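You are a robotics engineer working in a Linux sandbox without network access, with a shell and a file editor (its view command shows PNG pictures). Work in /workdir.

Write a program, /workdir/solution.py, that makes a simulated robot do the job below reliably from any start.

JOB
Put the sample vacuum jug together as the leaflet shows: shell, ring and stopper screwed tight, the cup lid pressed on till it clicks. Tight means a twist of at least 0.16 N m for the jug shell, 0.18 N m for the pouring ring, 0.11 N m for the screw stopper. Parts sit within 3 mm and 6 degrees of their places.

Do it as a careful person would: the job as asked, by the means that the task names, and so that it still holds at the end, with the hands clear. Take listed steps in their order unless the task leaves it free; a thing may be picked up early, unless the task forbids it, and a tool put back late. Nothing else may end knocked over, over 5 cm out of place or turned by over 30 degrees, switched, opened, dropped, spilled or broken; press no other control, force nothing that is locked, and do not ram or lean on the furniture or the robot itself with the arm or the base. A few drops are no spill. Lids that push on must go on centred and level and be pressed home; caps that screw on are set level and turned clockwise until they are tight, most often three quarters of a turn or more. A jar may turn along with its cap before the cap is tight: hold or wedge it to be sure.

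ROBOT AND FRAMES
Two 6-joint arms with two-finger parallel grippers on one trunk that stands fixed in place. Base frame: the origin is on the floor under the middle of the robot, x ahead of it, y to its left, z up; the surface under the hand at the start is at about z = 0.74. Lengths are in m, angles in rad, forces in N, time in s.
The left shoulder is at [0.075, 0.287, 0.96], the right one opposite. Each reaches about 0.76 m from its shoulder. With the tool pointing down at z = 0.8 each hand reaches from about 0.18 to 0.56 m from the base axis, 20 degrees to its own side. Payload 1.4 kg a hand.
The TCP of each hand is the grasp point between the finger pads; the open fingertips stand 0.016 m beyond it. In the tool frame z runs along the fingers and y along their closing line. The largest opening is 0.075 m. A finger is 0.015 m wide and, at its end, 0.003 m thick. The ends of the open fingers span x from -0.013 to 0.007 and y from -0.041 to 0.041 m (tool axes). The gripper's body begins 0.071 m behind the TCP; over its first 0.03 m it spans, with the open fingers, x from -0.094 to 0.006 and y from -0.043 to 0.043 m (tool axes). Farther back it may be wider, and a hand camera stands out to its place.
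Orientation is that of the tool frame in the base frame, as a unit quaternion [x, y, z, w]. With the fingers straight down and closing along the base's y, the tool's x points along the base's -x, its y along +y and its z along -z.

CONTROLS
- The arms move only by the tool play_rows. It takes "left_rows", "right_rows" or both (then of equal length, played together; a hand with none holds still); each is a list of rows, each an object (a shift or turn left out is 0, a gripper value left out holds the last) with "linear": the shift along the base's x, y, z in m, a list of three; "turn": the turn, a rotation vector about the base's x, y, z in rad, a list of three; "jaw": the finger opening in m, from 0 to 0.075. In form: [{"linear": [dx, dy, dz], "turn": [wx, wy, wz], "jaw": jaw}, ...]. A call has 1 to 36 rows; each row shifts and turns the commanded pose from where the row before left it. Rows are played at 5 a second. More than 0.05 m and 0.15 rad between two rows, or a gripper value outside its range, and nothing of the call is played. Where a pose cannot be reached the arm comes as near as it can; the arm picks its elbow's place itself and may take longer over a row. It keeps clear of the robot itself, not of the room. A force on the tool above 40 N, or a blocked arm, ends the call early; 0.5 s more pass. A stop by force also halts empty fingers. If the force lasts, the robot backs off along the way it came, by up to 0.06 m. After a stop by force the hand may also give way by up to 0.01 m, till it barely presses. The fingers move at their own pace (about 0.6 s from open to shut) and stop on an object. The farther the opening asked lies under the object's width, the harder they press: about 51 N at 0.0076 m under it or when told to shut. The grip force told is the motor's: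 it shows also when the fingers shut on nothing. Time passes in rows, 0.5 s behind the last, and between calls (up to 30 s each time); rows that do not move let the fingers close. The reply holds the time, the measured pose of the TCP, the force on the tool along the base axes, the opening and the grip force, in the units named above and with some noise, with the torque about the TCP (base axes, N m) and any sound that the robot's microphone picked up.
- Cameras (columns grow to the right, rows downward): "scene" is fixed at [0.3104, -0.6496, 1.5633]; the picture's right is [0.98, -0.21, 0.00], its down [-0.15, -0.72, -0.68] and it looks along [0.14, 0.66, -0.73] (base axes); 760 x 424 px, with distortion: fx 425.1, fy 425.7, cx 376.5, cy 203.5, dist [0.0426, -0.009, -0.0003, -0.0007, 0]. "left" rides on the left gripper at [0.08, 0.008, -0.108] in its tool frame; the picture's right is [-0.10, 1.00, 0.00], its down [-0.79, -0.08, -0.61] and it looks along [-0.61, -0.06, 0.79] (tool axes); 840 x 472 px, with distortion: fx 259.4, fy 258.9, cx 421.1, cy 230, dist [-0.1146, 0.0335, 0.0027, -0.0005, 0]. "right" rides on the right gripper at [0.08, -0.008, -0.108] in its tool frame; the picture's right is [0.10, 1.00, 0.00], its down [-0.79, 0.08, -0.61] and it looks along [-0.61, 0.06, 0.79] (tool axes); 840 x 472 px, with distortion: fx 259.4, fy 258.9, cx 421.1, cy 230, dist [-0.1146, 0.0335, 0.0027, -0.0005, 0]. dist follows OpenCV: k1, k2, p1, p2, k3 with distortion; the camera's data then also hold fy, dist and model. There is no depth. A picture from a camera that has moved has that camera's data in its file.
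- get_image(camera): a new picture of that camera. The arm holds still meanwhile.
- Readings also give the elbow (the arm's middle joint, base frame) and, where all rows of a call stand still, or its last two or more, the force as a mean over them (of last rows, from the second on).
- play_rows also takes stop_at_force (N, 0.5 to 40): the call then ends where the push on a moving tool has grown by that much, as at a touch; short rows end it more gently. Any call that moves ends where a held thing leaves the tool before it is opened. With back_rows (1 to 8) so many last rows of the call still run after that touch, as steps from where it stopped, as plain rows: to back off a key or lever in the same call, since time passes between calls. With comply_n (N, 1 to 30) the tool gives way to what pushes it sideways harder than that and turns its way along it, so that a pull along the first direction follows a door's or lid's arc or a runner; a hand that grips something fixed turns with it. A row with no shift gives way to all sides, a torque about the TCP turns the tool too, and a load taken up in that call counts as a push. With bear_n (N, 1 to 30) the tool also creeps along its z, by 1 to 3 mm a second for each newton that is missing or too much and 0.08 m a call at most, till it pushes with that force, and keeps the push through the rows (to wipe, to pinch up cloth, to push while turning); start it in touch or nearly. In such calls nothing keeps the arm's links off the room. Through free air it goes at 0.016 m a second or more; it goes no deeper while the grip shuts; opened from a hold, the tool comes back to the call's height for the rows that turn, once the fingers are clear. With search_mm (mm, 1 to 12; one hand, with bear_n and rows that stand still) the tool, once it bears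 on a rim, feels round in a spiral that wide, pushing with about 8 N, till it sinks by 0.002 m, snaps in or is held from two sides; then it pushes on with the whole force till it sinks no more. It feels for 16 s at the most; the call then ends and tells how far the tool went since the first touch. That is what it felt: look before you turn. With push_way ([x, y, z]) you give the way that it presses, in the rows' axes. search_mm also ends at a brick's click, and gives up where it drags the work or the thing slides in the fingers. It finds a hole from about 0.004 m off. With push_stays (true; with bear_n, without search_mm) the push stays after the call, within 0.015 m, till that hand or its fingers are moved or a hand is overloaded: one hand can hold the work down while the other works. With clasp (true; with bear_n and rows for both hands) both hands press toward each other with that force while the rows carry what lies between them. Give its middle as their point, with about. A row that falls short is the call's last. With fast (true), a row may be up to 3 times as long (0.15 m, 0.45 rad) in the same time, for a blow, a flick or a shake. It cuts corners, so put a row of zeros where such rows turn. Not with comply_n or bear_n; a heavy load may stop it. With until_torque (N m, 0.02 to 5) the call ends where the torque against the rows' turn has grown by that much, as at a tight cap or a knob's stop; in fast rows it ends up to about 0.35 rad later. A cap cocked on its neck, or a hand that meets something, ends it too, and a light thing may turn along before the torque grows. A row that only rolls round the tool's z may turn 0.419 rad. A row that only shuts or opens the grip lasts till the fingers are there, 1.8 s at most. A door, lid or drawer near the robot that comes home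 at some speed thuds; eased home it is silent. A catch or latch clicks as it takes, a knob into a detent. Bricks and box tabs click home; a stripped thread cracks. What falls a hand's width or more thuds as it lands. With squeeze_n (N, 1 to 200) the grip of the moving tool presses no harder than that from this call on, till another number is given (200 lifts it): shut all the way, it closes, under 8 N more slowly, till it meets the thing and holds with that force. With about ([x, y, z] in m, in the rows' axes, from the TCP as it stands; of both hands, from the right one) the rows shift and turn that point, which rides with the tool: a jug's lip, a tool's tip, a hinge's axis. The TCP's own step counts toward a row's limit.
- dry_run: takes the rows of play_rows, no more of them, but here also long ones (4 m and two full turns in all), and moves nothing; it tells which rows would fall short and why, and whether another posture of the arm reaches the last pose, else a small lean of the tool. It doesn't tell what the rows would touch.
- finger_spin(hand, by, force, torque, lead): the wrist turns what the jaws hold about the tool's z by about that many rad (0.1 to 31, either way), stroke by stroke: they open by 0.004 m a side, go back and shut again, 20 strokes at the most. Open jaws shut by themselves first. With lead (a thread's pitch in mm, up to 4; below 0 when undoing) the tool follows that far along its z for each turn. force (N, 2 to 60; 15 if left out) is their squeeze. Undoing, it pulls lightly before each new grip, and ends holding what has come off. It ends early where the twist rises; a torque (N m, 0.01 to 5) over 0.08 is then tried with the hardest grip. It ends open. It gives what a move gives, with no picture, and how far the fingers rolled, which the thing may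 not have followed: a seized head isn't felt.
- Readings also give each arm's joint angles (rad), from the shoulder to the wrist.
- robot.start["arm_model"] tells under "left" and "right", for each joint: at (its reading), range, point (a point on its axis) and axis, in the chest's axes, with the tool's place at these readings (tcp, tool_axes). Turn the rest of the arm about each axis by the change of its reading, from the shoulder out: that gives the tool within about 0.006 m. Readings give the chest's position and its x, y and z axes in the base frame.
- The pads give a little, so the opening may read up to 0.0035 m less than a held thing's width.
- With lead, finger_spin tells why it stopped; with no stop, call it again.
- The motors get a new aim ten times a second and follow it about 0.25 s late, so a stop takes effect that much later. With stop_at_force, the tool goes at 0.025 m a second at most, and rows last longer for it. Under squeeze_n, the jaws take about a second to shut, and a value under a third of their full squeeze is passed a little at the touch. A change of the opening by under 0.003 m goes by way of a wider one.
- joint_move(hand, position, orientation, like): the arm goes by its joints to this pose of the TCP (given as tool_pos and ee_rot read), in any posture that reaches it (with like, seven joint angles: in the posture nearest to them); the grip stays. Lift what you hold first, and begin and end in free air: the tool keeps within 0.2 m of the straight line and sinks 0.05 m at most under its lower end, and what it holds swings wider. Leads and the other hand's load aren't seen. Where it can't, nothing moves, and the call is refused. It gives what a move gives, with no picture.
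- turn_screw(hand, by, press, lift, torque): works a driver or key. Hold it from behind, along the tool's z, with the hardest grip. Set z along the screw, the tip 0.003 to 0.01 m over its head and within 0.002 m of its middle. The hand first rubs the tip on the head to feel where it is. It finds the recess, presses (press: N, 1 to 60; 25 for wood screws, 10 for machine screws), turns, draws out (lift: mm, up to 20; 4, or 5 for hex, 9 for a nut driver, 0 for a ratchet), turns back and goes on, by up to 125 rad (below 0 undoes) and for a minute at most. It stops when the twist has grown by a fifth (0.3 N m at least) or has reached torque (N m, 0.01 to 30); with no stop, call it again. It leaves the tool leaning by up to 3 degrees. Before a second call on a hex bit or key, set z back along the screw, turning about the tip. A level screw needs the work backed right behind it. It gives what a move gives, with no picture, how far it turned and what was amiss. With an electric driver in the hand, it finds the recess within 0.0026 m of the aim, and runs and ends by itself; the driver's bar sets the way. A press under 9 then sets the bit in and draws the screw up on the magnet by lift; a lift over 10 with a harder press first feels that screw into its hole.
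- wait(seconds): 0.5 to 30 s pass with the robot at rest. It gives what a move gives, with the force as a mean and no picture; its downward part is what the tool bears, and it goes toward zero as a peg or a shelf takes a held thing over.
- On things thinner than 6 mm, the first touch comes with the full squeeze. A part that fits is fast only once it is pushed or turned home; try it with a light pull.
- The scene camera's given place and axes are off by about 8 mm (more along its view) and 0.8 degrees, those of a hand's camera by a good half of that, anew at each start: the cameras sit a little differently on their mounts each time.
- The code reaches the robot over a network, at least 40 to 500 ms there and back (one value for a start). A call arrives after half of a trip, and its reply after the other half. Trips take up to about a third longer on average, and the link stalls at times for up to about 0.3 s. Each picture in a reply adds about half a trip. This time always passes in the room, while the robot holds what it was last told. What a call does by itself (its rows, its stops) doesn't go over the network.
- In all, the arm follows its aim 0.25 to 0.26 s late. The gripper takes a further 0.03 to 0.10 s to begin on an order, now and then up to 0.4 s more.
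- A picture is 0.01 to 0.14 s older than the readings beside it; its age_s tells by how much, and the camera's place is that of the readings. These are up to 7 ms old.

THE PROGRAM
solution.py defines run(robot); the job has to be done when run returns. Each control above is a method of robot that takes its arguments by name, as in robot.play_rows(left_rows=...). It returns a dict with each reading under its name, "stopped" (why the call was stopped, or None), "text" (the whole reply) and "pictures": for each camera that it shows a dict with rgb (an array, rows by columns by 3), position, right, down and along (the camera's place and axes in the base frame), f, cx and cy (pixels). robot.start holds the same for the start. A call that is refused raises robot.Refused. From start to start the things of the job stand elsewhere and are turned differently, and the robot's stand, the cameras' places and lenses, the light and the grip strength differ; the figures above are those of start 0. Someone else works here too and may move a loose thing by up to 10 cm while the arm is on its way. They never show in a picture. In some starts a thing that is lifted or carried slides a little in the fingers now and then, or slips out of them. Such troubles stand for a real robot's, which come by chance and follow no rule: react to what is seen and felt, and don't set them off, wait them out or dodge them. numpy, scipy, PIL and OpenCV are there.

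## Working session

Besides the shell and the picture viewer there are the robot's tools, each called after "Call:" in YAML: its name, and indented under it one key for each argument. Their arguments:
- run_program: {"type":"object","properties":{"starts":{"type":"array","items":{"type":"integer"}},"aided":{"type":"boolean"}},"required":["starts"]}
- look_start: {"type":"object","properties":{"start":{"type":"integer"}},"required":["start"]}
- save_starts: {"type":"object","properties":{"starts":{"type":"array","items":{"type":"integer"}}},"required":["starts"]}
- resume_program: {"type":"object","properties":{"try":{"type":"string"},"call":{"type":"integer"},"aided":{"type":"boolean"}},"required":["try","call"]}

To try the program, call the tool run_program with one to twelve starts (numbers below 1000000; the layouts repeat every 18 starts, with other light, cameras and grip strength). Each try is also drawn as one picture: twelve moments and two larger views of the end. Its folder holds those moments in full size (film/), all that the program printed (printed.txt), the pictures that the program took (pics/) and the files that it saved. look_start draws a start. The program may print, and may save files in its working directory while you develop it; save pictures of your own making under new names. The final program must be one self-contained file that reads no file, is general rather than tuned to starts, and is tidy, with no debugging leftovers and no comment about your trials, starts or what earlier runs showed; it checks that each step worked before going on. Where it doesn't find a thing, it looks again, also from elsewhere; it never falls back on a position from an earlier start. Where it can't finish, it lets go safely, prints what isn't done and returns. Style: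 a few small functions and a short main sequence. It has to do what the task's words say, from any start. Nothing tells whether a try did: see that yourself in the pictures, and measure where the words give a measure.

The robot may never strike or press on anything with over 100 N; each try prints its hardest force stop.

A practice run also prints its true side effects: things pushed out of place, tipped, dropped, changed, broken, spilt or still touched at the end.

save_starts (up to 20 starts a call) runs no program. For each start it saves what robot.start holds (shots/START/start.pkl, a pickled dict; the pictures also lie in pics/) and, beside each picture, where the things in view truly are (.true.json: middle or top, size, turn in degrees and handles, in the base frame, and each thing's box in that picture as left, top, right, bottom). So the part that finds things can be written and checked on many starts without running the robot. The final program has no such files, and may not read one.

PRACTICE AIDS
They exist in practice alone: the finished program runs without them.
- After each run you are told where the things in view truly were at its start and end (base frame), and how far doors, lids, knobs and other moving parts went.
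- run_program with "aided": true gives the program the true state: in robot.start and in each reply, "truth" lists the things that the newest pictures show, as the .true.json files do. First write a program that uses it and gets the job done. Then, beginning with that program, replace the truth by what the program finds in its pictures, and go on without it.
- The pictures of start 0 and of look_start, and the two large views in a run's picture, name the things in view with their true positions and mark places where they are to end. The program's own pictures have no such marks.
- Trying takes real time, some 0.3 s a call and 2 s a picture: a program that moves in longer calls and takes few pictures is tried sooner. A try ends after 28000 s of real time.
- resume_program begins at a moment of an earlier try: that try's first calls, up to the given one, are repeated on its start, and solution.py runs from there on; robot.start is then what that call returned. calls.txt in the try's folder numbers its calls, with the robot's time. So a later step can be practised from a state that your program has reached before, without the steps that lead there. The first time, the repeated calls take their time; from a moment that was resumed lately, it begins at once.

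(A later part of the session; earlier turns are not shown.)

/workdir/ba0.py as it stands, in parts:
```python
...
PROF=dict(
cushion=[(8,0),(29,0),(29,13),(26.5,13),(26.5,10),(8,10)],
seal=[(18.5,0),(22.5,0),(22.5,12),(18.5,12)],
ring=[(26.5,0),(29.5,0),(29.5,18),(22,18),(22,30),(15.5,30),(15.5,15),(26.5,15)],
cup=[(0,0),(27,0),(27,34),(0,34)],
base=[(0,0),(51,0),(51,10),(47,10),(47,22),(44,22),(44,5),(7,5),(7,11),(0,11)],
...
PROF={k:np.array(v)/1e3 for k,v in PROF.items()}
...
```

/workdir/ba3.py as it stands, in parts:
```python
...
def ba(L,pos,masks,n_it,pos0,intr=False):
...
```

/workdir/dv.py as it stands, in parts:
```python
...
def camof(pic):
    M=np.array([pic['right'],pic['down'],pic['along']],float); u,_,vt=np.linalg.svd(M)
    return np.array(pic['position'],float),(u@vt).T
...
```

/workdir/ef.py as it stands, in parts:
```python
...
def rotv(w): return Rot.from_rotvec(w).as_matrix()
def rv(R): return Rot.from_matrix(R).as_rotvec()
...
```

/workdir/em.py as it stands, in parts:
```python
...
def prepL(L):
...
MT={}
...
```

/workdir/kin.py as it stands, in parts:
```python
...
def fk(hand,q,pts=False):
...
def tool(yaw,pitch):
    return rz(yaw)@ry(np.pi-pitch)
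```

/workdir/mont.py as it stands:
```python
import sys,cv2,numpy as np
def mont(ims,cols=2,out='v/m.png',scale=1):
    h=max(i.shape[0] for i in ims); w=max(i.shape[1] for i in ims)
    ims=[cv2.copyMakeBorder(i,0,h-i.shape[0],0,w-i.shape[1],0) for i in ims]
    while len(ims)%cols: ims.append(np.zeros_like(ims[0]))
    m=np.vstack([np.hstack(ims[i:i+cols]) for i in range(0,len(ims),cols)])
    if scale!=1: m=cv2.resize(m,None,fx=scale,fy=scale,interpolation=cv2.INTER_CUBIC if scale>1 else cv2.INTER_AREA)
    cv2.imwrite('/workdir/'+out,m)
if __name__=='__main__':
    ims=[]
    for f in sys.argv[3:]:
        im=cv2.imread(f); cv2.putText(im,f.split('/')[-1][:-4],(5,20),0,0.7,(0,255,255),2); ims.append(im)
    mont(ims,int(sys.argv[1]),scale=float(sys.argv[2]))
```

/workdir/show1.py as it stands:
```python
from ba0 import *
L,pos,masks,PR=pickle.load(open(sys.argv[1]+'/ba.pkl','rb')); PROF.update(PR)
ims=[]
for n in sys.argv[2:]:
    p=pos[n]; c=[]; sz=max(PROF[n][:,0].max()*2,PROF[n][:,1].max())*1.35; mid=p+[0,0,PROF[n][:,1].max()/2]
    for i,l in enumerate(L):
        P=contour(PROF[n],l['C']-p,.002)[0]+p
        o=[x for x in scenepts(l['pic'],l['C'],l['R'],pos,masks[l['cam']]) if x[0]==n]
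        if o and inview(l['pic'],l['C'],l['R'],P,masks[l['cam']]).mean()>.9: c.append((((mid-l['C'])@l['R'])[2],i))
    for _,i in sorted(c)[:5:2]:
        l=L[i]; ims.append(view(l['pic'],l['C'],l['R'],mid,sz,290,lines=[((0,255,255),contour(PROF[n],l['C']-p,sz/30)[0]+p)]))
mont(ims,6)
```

```bash
cd /workdir
cat > ba4.py <<'E'
from ba3 import *
import ba3,ef
def prep2(pic):
    if 'img' not in pic: pic['img']=cv2.GaussianBlur(((pic['rgb'].astype('f4')+4)/100)**GAM*100/GAM,(0,0),0.5)
    return pic['img']
ef.prep=prep2
for GAM in (1.0,1.4):
    L,pos,masks,PR=pickle.load(open(sys.argv[1]+'/ba3.pkl','rb')); PROF.update(PR)
    PROF['cushion']=np.array([(8.3,0),(29,0),(29,11),(26,11),(26,8),(8.3,8)])/1e3
    PROF['base']=np.array([(0,0),(51,0),(51,8),(46.5,8),(46.5,19),(43.5,19),(43.5,2),(7,2),(7,8),(0,8)])/1e3
    PROF['liner']=np.array([(0,0),(25,0),(40,12),(40,100),(22,124),(17,124),(17,158),(15,158),(15,120),(0,120)])/1e3
    for l in L: l['pic'].update(f=259.4,fy=258.9,cx=421.1,cy=230.,dist=np.array([-0.1146,0.0335,0.0027,-0.0005,0]))
    pos0={k:v.copy() for k,v in pos.items() if k not in('post','wring')}
    ba(L,pos,masks,3,pos0,intr=True)
    for l in(L[1],L[28]): print({k:np.round(l['pic'][k],4).tolist() for k in('f','cx','cy','dist')})
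    for k in PROF: print(k,(PROF[k]*1e3).round(1).tolist())
    if GAM==1: pickle.dump((L,pos,masks,PROF),open(sys.argv[1]+'/ba4.pkl','wb'))
E
python3 ba4.py runs/003_start0; sed -i 's/ba.pkl/ba4.pkl/' show1.py; python3 - <<'E'
s=open('/workdir/show1.py').read().replace('[:5:2]','[:2]').replace('290','420').replace('mont(ims,6)','mont(ims,4)')
open('/workdir/show1.py','w').write(s)
E
python3 show1.py runs/003_start0 cushion ring base liner shell seal
```

```text
55089 0.79 [0.16   0.4402 0.7477 0.7403]
55379 0.796 [0.16   0.44   0.7478 0.7404]
54008 0.796 [0.16   0.44   0.7478 0.7404]
{'f': 259.0826, 'cx': 420.277, 'cy': 228.8352, 'dist': [-0.1151, 0.0336, 0.0027, -0.0005, 0.0]}
{'f': 258.7914, 'cx': 420.1475, 'cy': 228.8861, 'dist': [-0.1153, 0.0337, 0.0027, -0.0005, 0.0]}
cushion [[8.2, 0.0], [28.8, 0.0], [28.8, 11.5], [28.8, 11.5], [28.8, 10.9], [8.2, 10.9]]
seal [[18.1, 0.0], [22.2, 0.0], [22.2, 10.7], [18.1, 10.7]]
ring [[30.1, 0.0], [29.5, 0.0], [29.5, 18.9], [21.7, 18.9], [21.7, 27.8], [15.7, 27.8], [15.7, 15.3], [30.1, 15.3]]
cup [[0.0, 0.0], [26.9, 0.0], [26.9, 32.5], [0.0, 32.5]]
base [[0.0, 0.0], [50.7, 0.0], [50.7, 8.4], [45.4, 8.4], [45.4, 18.9], [45.3, 18.9], [45.3, 0.3], [6.4, 0.3], [6.4, 7.8], [0.0, 7.8]]
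stopper [[0.0, 0.0], [12.6, 0.0], [12.6, 29.2], [18.8, 29.2], [18.8, 44.0], [0.0, 44.0]]
liner [[0.0, 0.0], [15.3, 0.0], [39.3, 16.8], [39.3, 98.1], [22.2, 123.4], [16.5, 123.4], [16.5, 158.6], [16.1, 158.6], [16.1, 120.4], [0.0, 120.4]]
shell [[0.0, 0.0], [50.1, 0.0], [50.1, 103.1], [44.2, 117.1], [39.3, 123.3], [30.3, 136.9], [25.6, 136.9], [25.6, 166.6], [22.8, 166.6], [22.8, 140.1], [0.0, 140.1]]
post [[0.0, 0.0], [50.2, 0.0], [50.2, 20.8], [30.7, 20.8], [30.7, 93.4], [25.3, 93.4], [25.3, 109.5], [0.0, 109.5]]
wring [[14.0, 0.0], [19.9, 0.0], [19.9, 11.1], [14.0, 11.1]]
54990 0.773 [0.16   0.4399 0.7481 0.7403]
55327 0.779 [0.16   0.4399 0.7483 0.7404]
54703 0.78 [0.16   0.4399 0.7482 0.7404]
{'f': 259.0766, 'cx': 420.3058, 'cy': 228.8381, 'dist': [-0.1149, 0.0335, 0.0027, -0.0005, 0.0]}
{'f': 258.7572, 'cx': 420.1836, 'cy': 228.796, 'dist': [-0.1153, 0.0337, 0.0027, -0.0005, 0.0]}
cushion [[8.1, 0.0], [28.9, 0.0], [28.9, 12.1], [28.9, 12.1], [28.9, 11.8], [8.1, 11.8]]
seal [[18.2, 0.0], [22.1, 0.0], [22.1, 11.1], [18.2, 11.1]]
ring [[29.8, 0.0], [29.5, 0.0], [29.5, 19.2], [21.7, 19.2], [21.7, 28.2], [15.9, 28.2], [15.9, 15.4], [29.8, 15.4]]
cup [[0.0, 0.0], [26.9, 0.0], [26.9, 32.9], [0.0, 32.9]]
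base [[0.0, 0.0], [50.8, 0.0], [50.8, 8.8], [45.6, 8.8], [45.6, 19.6], [45.5, 19.6], [45.5, 0.1], [6.2, 0.1], [6.2, 8.0], [0.0, 8.0]]
stopper [[0.0, 0.0], [12.8, 0.0], [12.8, 29.5], [18.9, 29.5], [18.9, 44.5], [0.0, 44.5]]
liner [[0.0, 0.0], [14.3, 0.0], [39.4, 17.4], [39.4, 98.4], [22.3, 123.9], [16.9, 123.9], [16.9, 158.9], [16.5, 158.9], [16.5, 120.2], [0.0, 120.2]]
shell [[0.0, 0.0], [50.2, 0.0], [50.2, 103.3], [44.5, 117.2], [39.5, 123.4], [30.3, 137.2], [25.7, 137.2], [25.7, 167.0], [22.9, 167.0], [22.9, 139.8], [0.0, 139.8]]
post [[0.0, 0.0], [50.2, 0.0], [50.2, 21.2], [30.7, 21.2], [30.7, 93.8], [25.3, 93.8], [25.3, 109.9], [0.0, 109.9]]
wring [[14.1, 0.0], [19.9, 0.0], [19.9, 11.5], [14.1, 11.5]]
```

View /workdir/v/m.png

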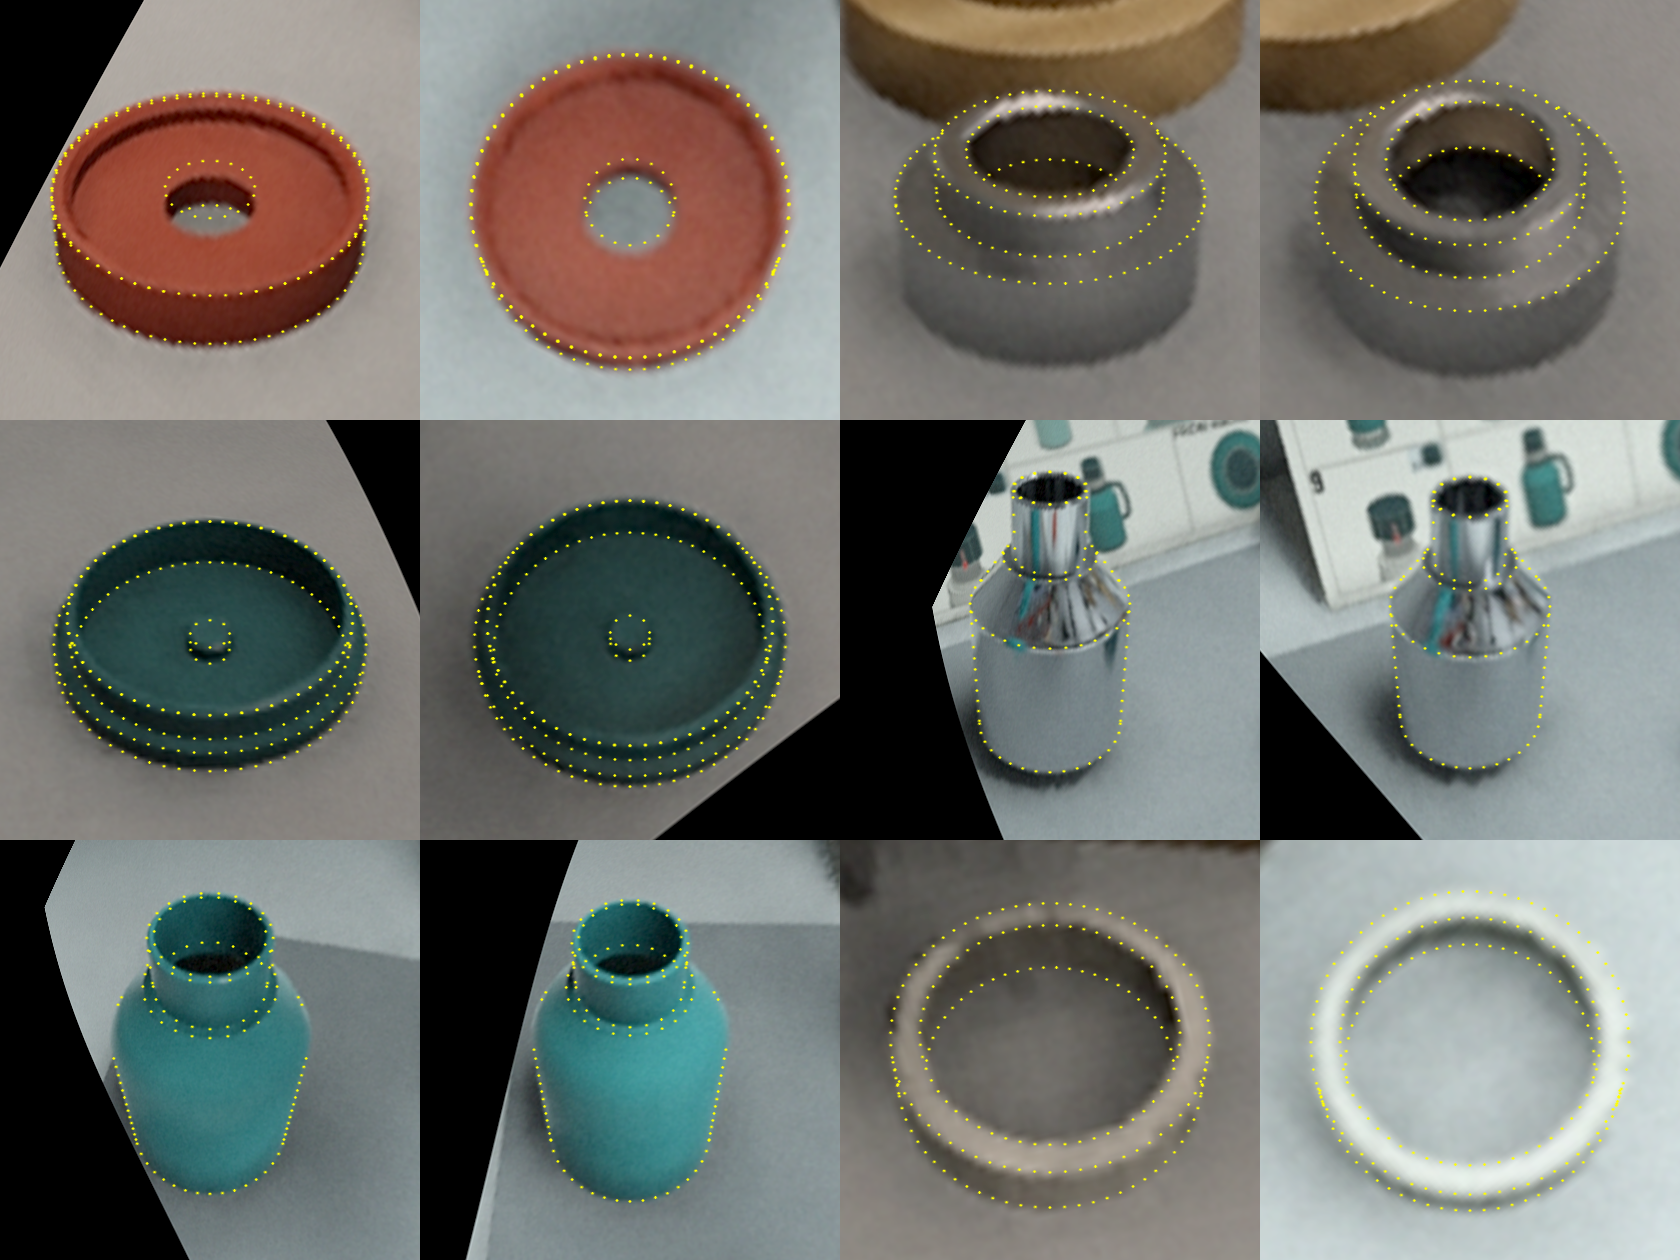

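```bash
cd /workdir; python3 -c "
import cv2,numpy as np
from mont import mont
ims=[]
for f,(x0,x1) in(('018_right',(170,650)),('021_right',(170,650))):
    im=cv2.imread(f'runs/002_start0/pics/{f}.png')[170:472,x0:x1]; im=(255*np.clip(im/160.,0,1)**.6).astype('uint8')
    im=cv2.resize(im,None,fx=3,fy=3,interpolation=cv2.INTER_CUBIC)
    for x in range(180,650,20): cv2.line(im,((x-x0)*3+1,0),((x-x0)*3+1,8),(0,255,255)); cv2.putText(im,str(x),((x-x0)*3-12,22),0,.4,(0,0,255))
    for y in range(180,472,20):
        cv2.putText(im,str(y),(0,(y-170)*3+5),0,.4,(0,0,255))
        for x in range(180,650,20): cv2.circle(im,((x-x0)*3+1,(y-170)*3+1),1,(0,255,255),-1)
    ims.append(im)
mont(ims,1)
"
```

```text
(no output)
```

View /workdir/v/m.png

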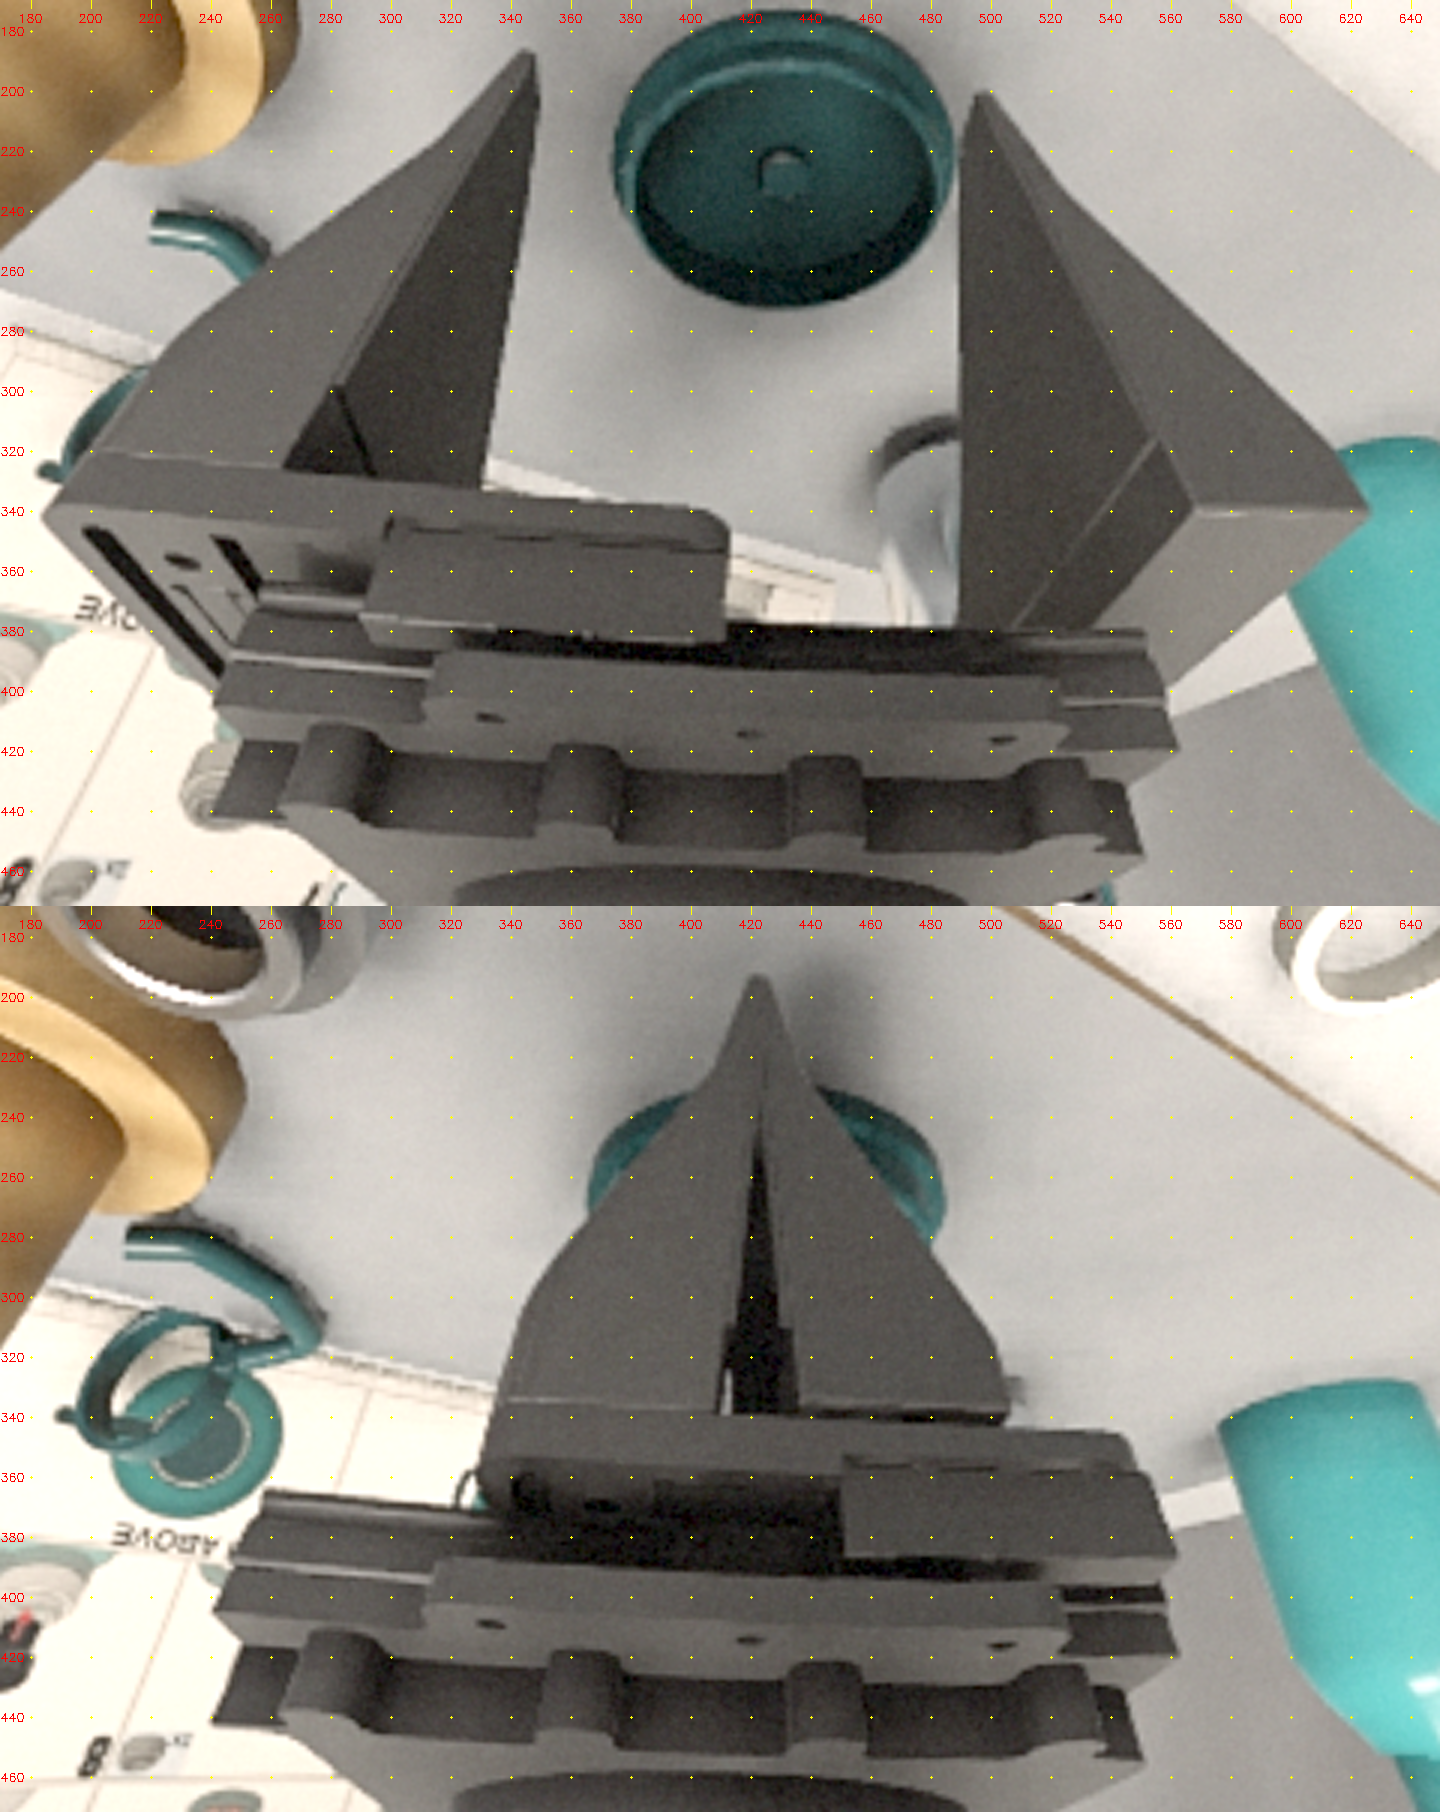

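```bash
cd /workdir; cat > tri.py <<'E'
from em import *
L,pos,masks,PR=pickle.load(open('runs/003_start0/ba4.pkl','rb')); prepL(L)
pic=L[1]['pic']; C=MT['right'][0]+np.array([-9.8,1.4,8.4])/1e3; R=rotv(np.radians([.58,.15,.02]))@MT['right'][1]
for n,s,a,b in[('tip',1,(497,200),(424,193)),('k1',1,(523,232),(440,228)),('k2',1,(607,312),(501,313)),('ob',1,(626,340),(505,337)),('ib',1,(567,341),(436,338)),('notch',1,(555,315),(433,311)),
  ('tip',-1,(345,186),(421,192)),('k1',-1,(315,216),(406,228)),('k2',-1,(229,281),(348,297)),('base',-1,(200,320),(338,334)),('bot',-1,(184,342),(328,357)),('bar',-1,(410,341),(546,347)),('bar2',-1,(412,383),(562,386))]:
    r=least_squares(lambda x:np.r_[pix(pic,(x+[0,s*.0375,0]-C)@R)-a,pix(pic,(x-C)@R)-b],[0,0,-.02]); print(n,s,(r.x*1e3).round(1),r.fun.round(1))
for u,y in[((490,215),.0375),((490,300),.0375),((490,378),.0375),((349,200),-.0375),((340,270),-.0375),((331,332),-.0375),((510,378),.0375),((520,240),.0375)]:
    r=least_squares(lambda x:pix(pic,(np.array([x[0],y,x[1]])-C)@R)-u,[0,-.02]); print(u,(r.x*1e3).round(1))
E
python3 tri.py
```

```text
tip 1 [ 6.2  1.  14.1] [-0.  0.  0. -0.]
k1 1 [ 3.8  8.2 -9.5] [-0.1  1.6  0.1 -1.6]
k2 1 [  4.1  25.4 -51.3] [-0.1  2.7  0.1 -2.5]
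ob 1 [  7.9  22.7 -62.6] [ 0. -0. -0.  0.]
ib 1 [  6.8   4.  -62.9] [-0.   0.8  0.  -0.8]
notch 1 [  7.2   3.4 -54.7] [-0.   1.   0.1 -1. ]
tip -1 [ 6.9 -0.6 13.3] [ 0.  -0.2 -0.   0.3]
k1 -1 [  6.2  -6.4 -14.3] [-0.2  2.2  0.2 -2.2]
k2 -1 [  5.3 -22.1 -50. ] [-0.2  2.4  0.2 -2.4]
base -1 [  6.4 -21.7 -63.7] [-0.   0.1  0.  -0.1]
bot -1 [  4.5 -23.1 -69.1] [-0.   0.3  0.  -0.3]
bar -1 [  6.5  34.7 -64.3] [-0.   0.3  0.  -0.3]
bar2 -1 [  5.8  35.6 -74.5] [ 0.  -0.1 -0.   0.1]
(490, 215) [-3.7 14.7]
(490, 300) [-30.4 -20.4]
(490, 378) [-50.2 -49.8]
(349, 200) [-3.2 16.5]
(340, 270) [-27.5 -10.7]
(331, 332) [-43.9 -35.1]
(510, 378) [-28.4 -58.6]
(520, 240) [ 11.  -23.5]
```

```bash
cd /workdir; python3 -c "
import pickle,numpy as np
from dv import *
from ef import rv
for h in SIDE:
  A=[]
  for i in range(18):
    s=pickle.load(open(f'shots/{i}/start.pkl','rb')); p,R=fk(h,np.delete(s['arm_model'][h]['at'],2)); C,M=camof(s['pictures'][h]); A.append(np.r_[(C-p)@R*1e3,np.degrees(rv(R.T@M)),s['pictures'][h]['cx'],s['pictures'][h]['dist'][0]])
  print(h,np.mean(A,0),np.std(A,0))
import json
for i in range(18):
  for c in ('scene','left','right'):
    for t in json.load(open(f'shots/{i}/pics/000_{c}.true.json'))['things']:
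      if 'leaf' in t['name']: print(i,t)
" | cut -c1-220 | head -8
mkdir -p src; cat > src/a_geo.py <<'E'
"""Puts the sample vacuum jug together in the order of its leaflet.

Both arms are first calibrated against the work board with their own cameras. Every part is then
found by matching its outline, picked up, measured in the fingers, set on the jug and checked.
"""
import itertools

import cv2
import numpy as np
from scipy.optimize import least_squares
from scipy.spatial.transform import Rotation

MM, DEG = 1e-3, np.pi / 180
UP = np.array([0.0, 0.0, 1.0])
RANDOM = np.random.default_rng(1)


class Trouble(Exception):
    """A step did not work out."""


# ---------------------------------------------------------------- poses (4 x 4 matrices)

def unit(v):
    return v / np.maximum(np.linalg.norm(v, axis=-1, keepdims=True), 1e-12)


def shift(x=0.0, y=0.0, z=0.0):
    pose = np.eye(4)
    pose[:3, 3] = x, y, z
    return pose


def turn(axis, angle):
    i, j = (axis + 1) % 3, (axis + 2) % 3
    pose = np.eye(4)
    pose[i, i] = pose[j, j] = np.cos(angle)
    pose[j, i], pose[i, j] = np.sin(angle), -np.sin(angle)
    return pose


def inverse(pose):
    back = np.eye(4)
    back[:3, :3] = pose[:3, :3].T
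    back[:3, 3] = -pose[:3, 3] @ pose[:3, :3]
    return back


def carry(pose, points):
    return points @ pose[:3, :3].T + pose[:3, 3]


def nudged(pose, step):
    """The pose shifted by step[:3] and turned about its own origin by step[3:], in base axes."""
    moved = pose.copy()
    moved[:3, 3] += step[:3]
    moved[:3, :3] = Rotation.from_rotvec(step[3:]).as_matrix() @ pose[:3, :3]
    return moved


def gap(start, end):
    """The step that nudges start onto end."""
    return np.r_[end[:3, 3] - start[:3, 3], Rotation.from_matrix(end[:3, :3] @ start[:3, :3].T).as_rotvec()]


def aligned(pose, axis):
    """The pose turned by the shortest way until its z lies along axis."""
    normal = np.cross(pose[:3, 2], axis)
    angle = np.arctan2(np.linalg.norm(normal), pose[:3, 2] @ axis)
    return nudged(pose, np.r_[0, 0, 0, (unit(normal) if normal.any() else pose[:3, 0]) * angle])


def lean(pose):
    return np.arccos(np.clip(pose[2, 2], -1, 1))


# ---------------------------------------------------------------- the arms' kinematics

SIDE = {"left": 1, "right": -1}
JOINT_LOW = np.array([-2.583, -1.535, 0.035, -1.535, 0.035, -2.059])
JOINT_HIGH = np.array([3.019, 2.059, 3.054, 1.535, 3.106, 2.059])
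UPPER_ARM, FOREARM, FOREARM_BEND, WRIST, HAND, CRANK = 0.264, 0.25224, 0.24017, 0.074, 0.1663, 0.044


def links(side, q):
    """Poses of the shoulder, elbow, wrist, hand and tool at joint angles q."""
    shoulder = shift(0.06, 0.3 * side, 0.96) @ turn(2, -side * q[0]) @ shift(0.02) @ turn(1, q[1])
    elbow = shoulder @ shift(z=UPPER_ARM) @ turn(1, q[2] - FOREARM_BEND)
    wrist = elbow @ shift(z=FOREARM) @ turn(1, q[3] + FOREARM_BEND)
    hand = wrist @ shift(z=WRIST) @ turn(0, -side * (q[4] - np.pi / 2))
    return shoulder, elbow, wrist, hand, hand @ turn(2, -side * q[5]) @ shift(CRANK, 0, HAND)


def joints_for(side, tool):
    """Joint angles for a tool pose; a pose out of reach gives a straight arm."""
    centre = tool[:3, 3] - CRANK * tool[:3, 0] - HAND * tool[:3, 2] - (0.06, 0.3 * side, 0.96)
    yaw = np.arctan2(centre[1], centre[0])
    m = turn(2, -yaw) @ tool
    pitch = np.arctan2(m[0, 2], m[2, 2]) % (2 * np.pi)
    out, up = np.hypot(*centre[:2]) - 0.02 - WRIST * np.sin(pitch), centre[2] - WRIST * np.cos(pitch)
    bend = np.arccos(np.clip((out ** 2 + up ** 2 - UPPER_ARM ** 2 - FOREARM ** 2) / (2 * UPPER_ARM * FOREARM), -1, 1))
    lift = np.arctan2(out, up) - np.arctan2(FOREARM * np.sin(bend), UPPER_ARM + FOREARM * np.cos(bend))
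    return np.array([-side * yaw, lift, bend + FOREARM_BEND, pitch - lift - bend - FOREARM_BEND,
                     np.pi / 2 + side * np.arcsin(np.clip(m[1, 2], -1, 1)), -side * np.arctan2(m[1, 0], m[1, 1])])


def tool_pose(place, yaw=0.0, pitch=0.0, roll=0.0):
    """Fingers down, then leaning away from the robot by pitch and to the side by roll."""
    return shift(*place) @ turn(2, yaw) @ turn(0, roll) @ turn(1, np.pi - pitch)


E
cat > src/dev.py <<'E'
import pickle,time,sys
np.set_printoptions(precision=4,suppress=True,linewidth=200)
OUT=None
def log(*a):
    global OUT
    if OUT is None: OUT=open('out.txt','w')
    print(*a,file=OUT,flush=True)
E
```

```text
left [  79.5782    7.8073 -107.4717  -28.4339  -31.3793   91.76    421.1      -0.1146] [0.5476 0.2599 0.6464 0.0486 0.0379 0.0498 0.     0.    ]
right [  79.6741   -7.8121 -107.1665  -30.5603  -27.7312   81.0993  421.1      -0.1146] [0.3212 0.4563 0.1536 0.0493 0.0417 0.0468 0.     0.    ]
```

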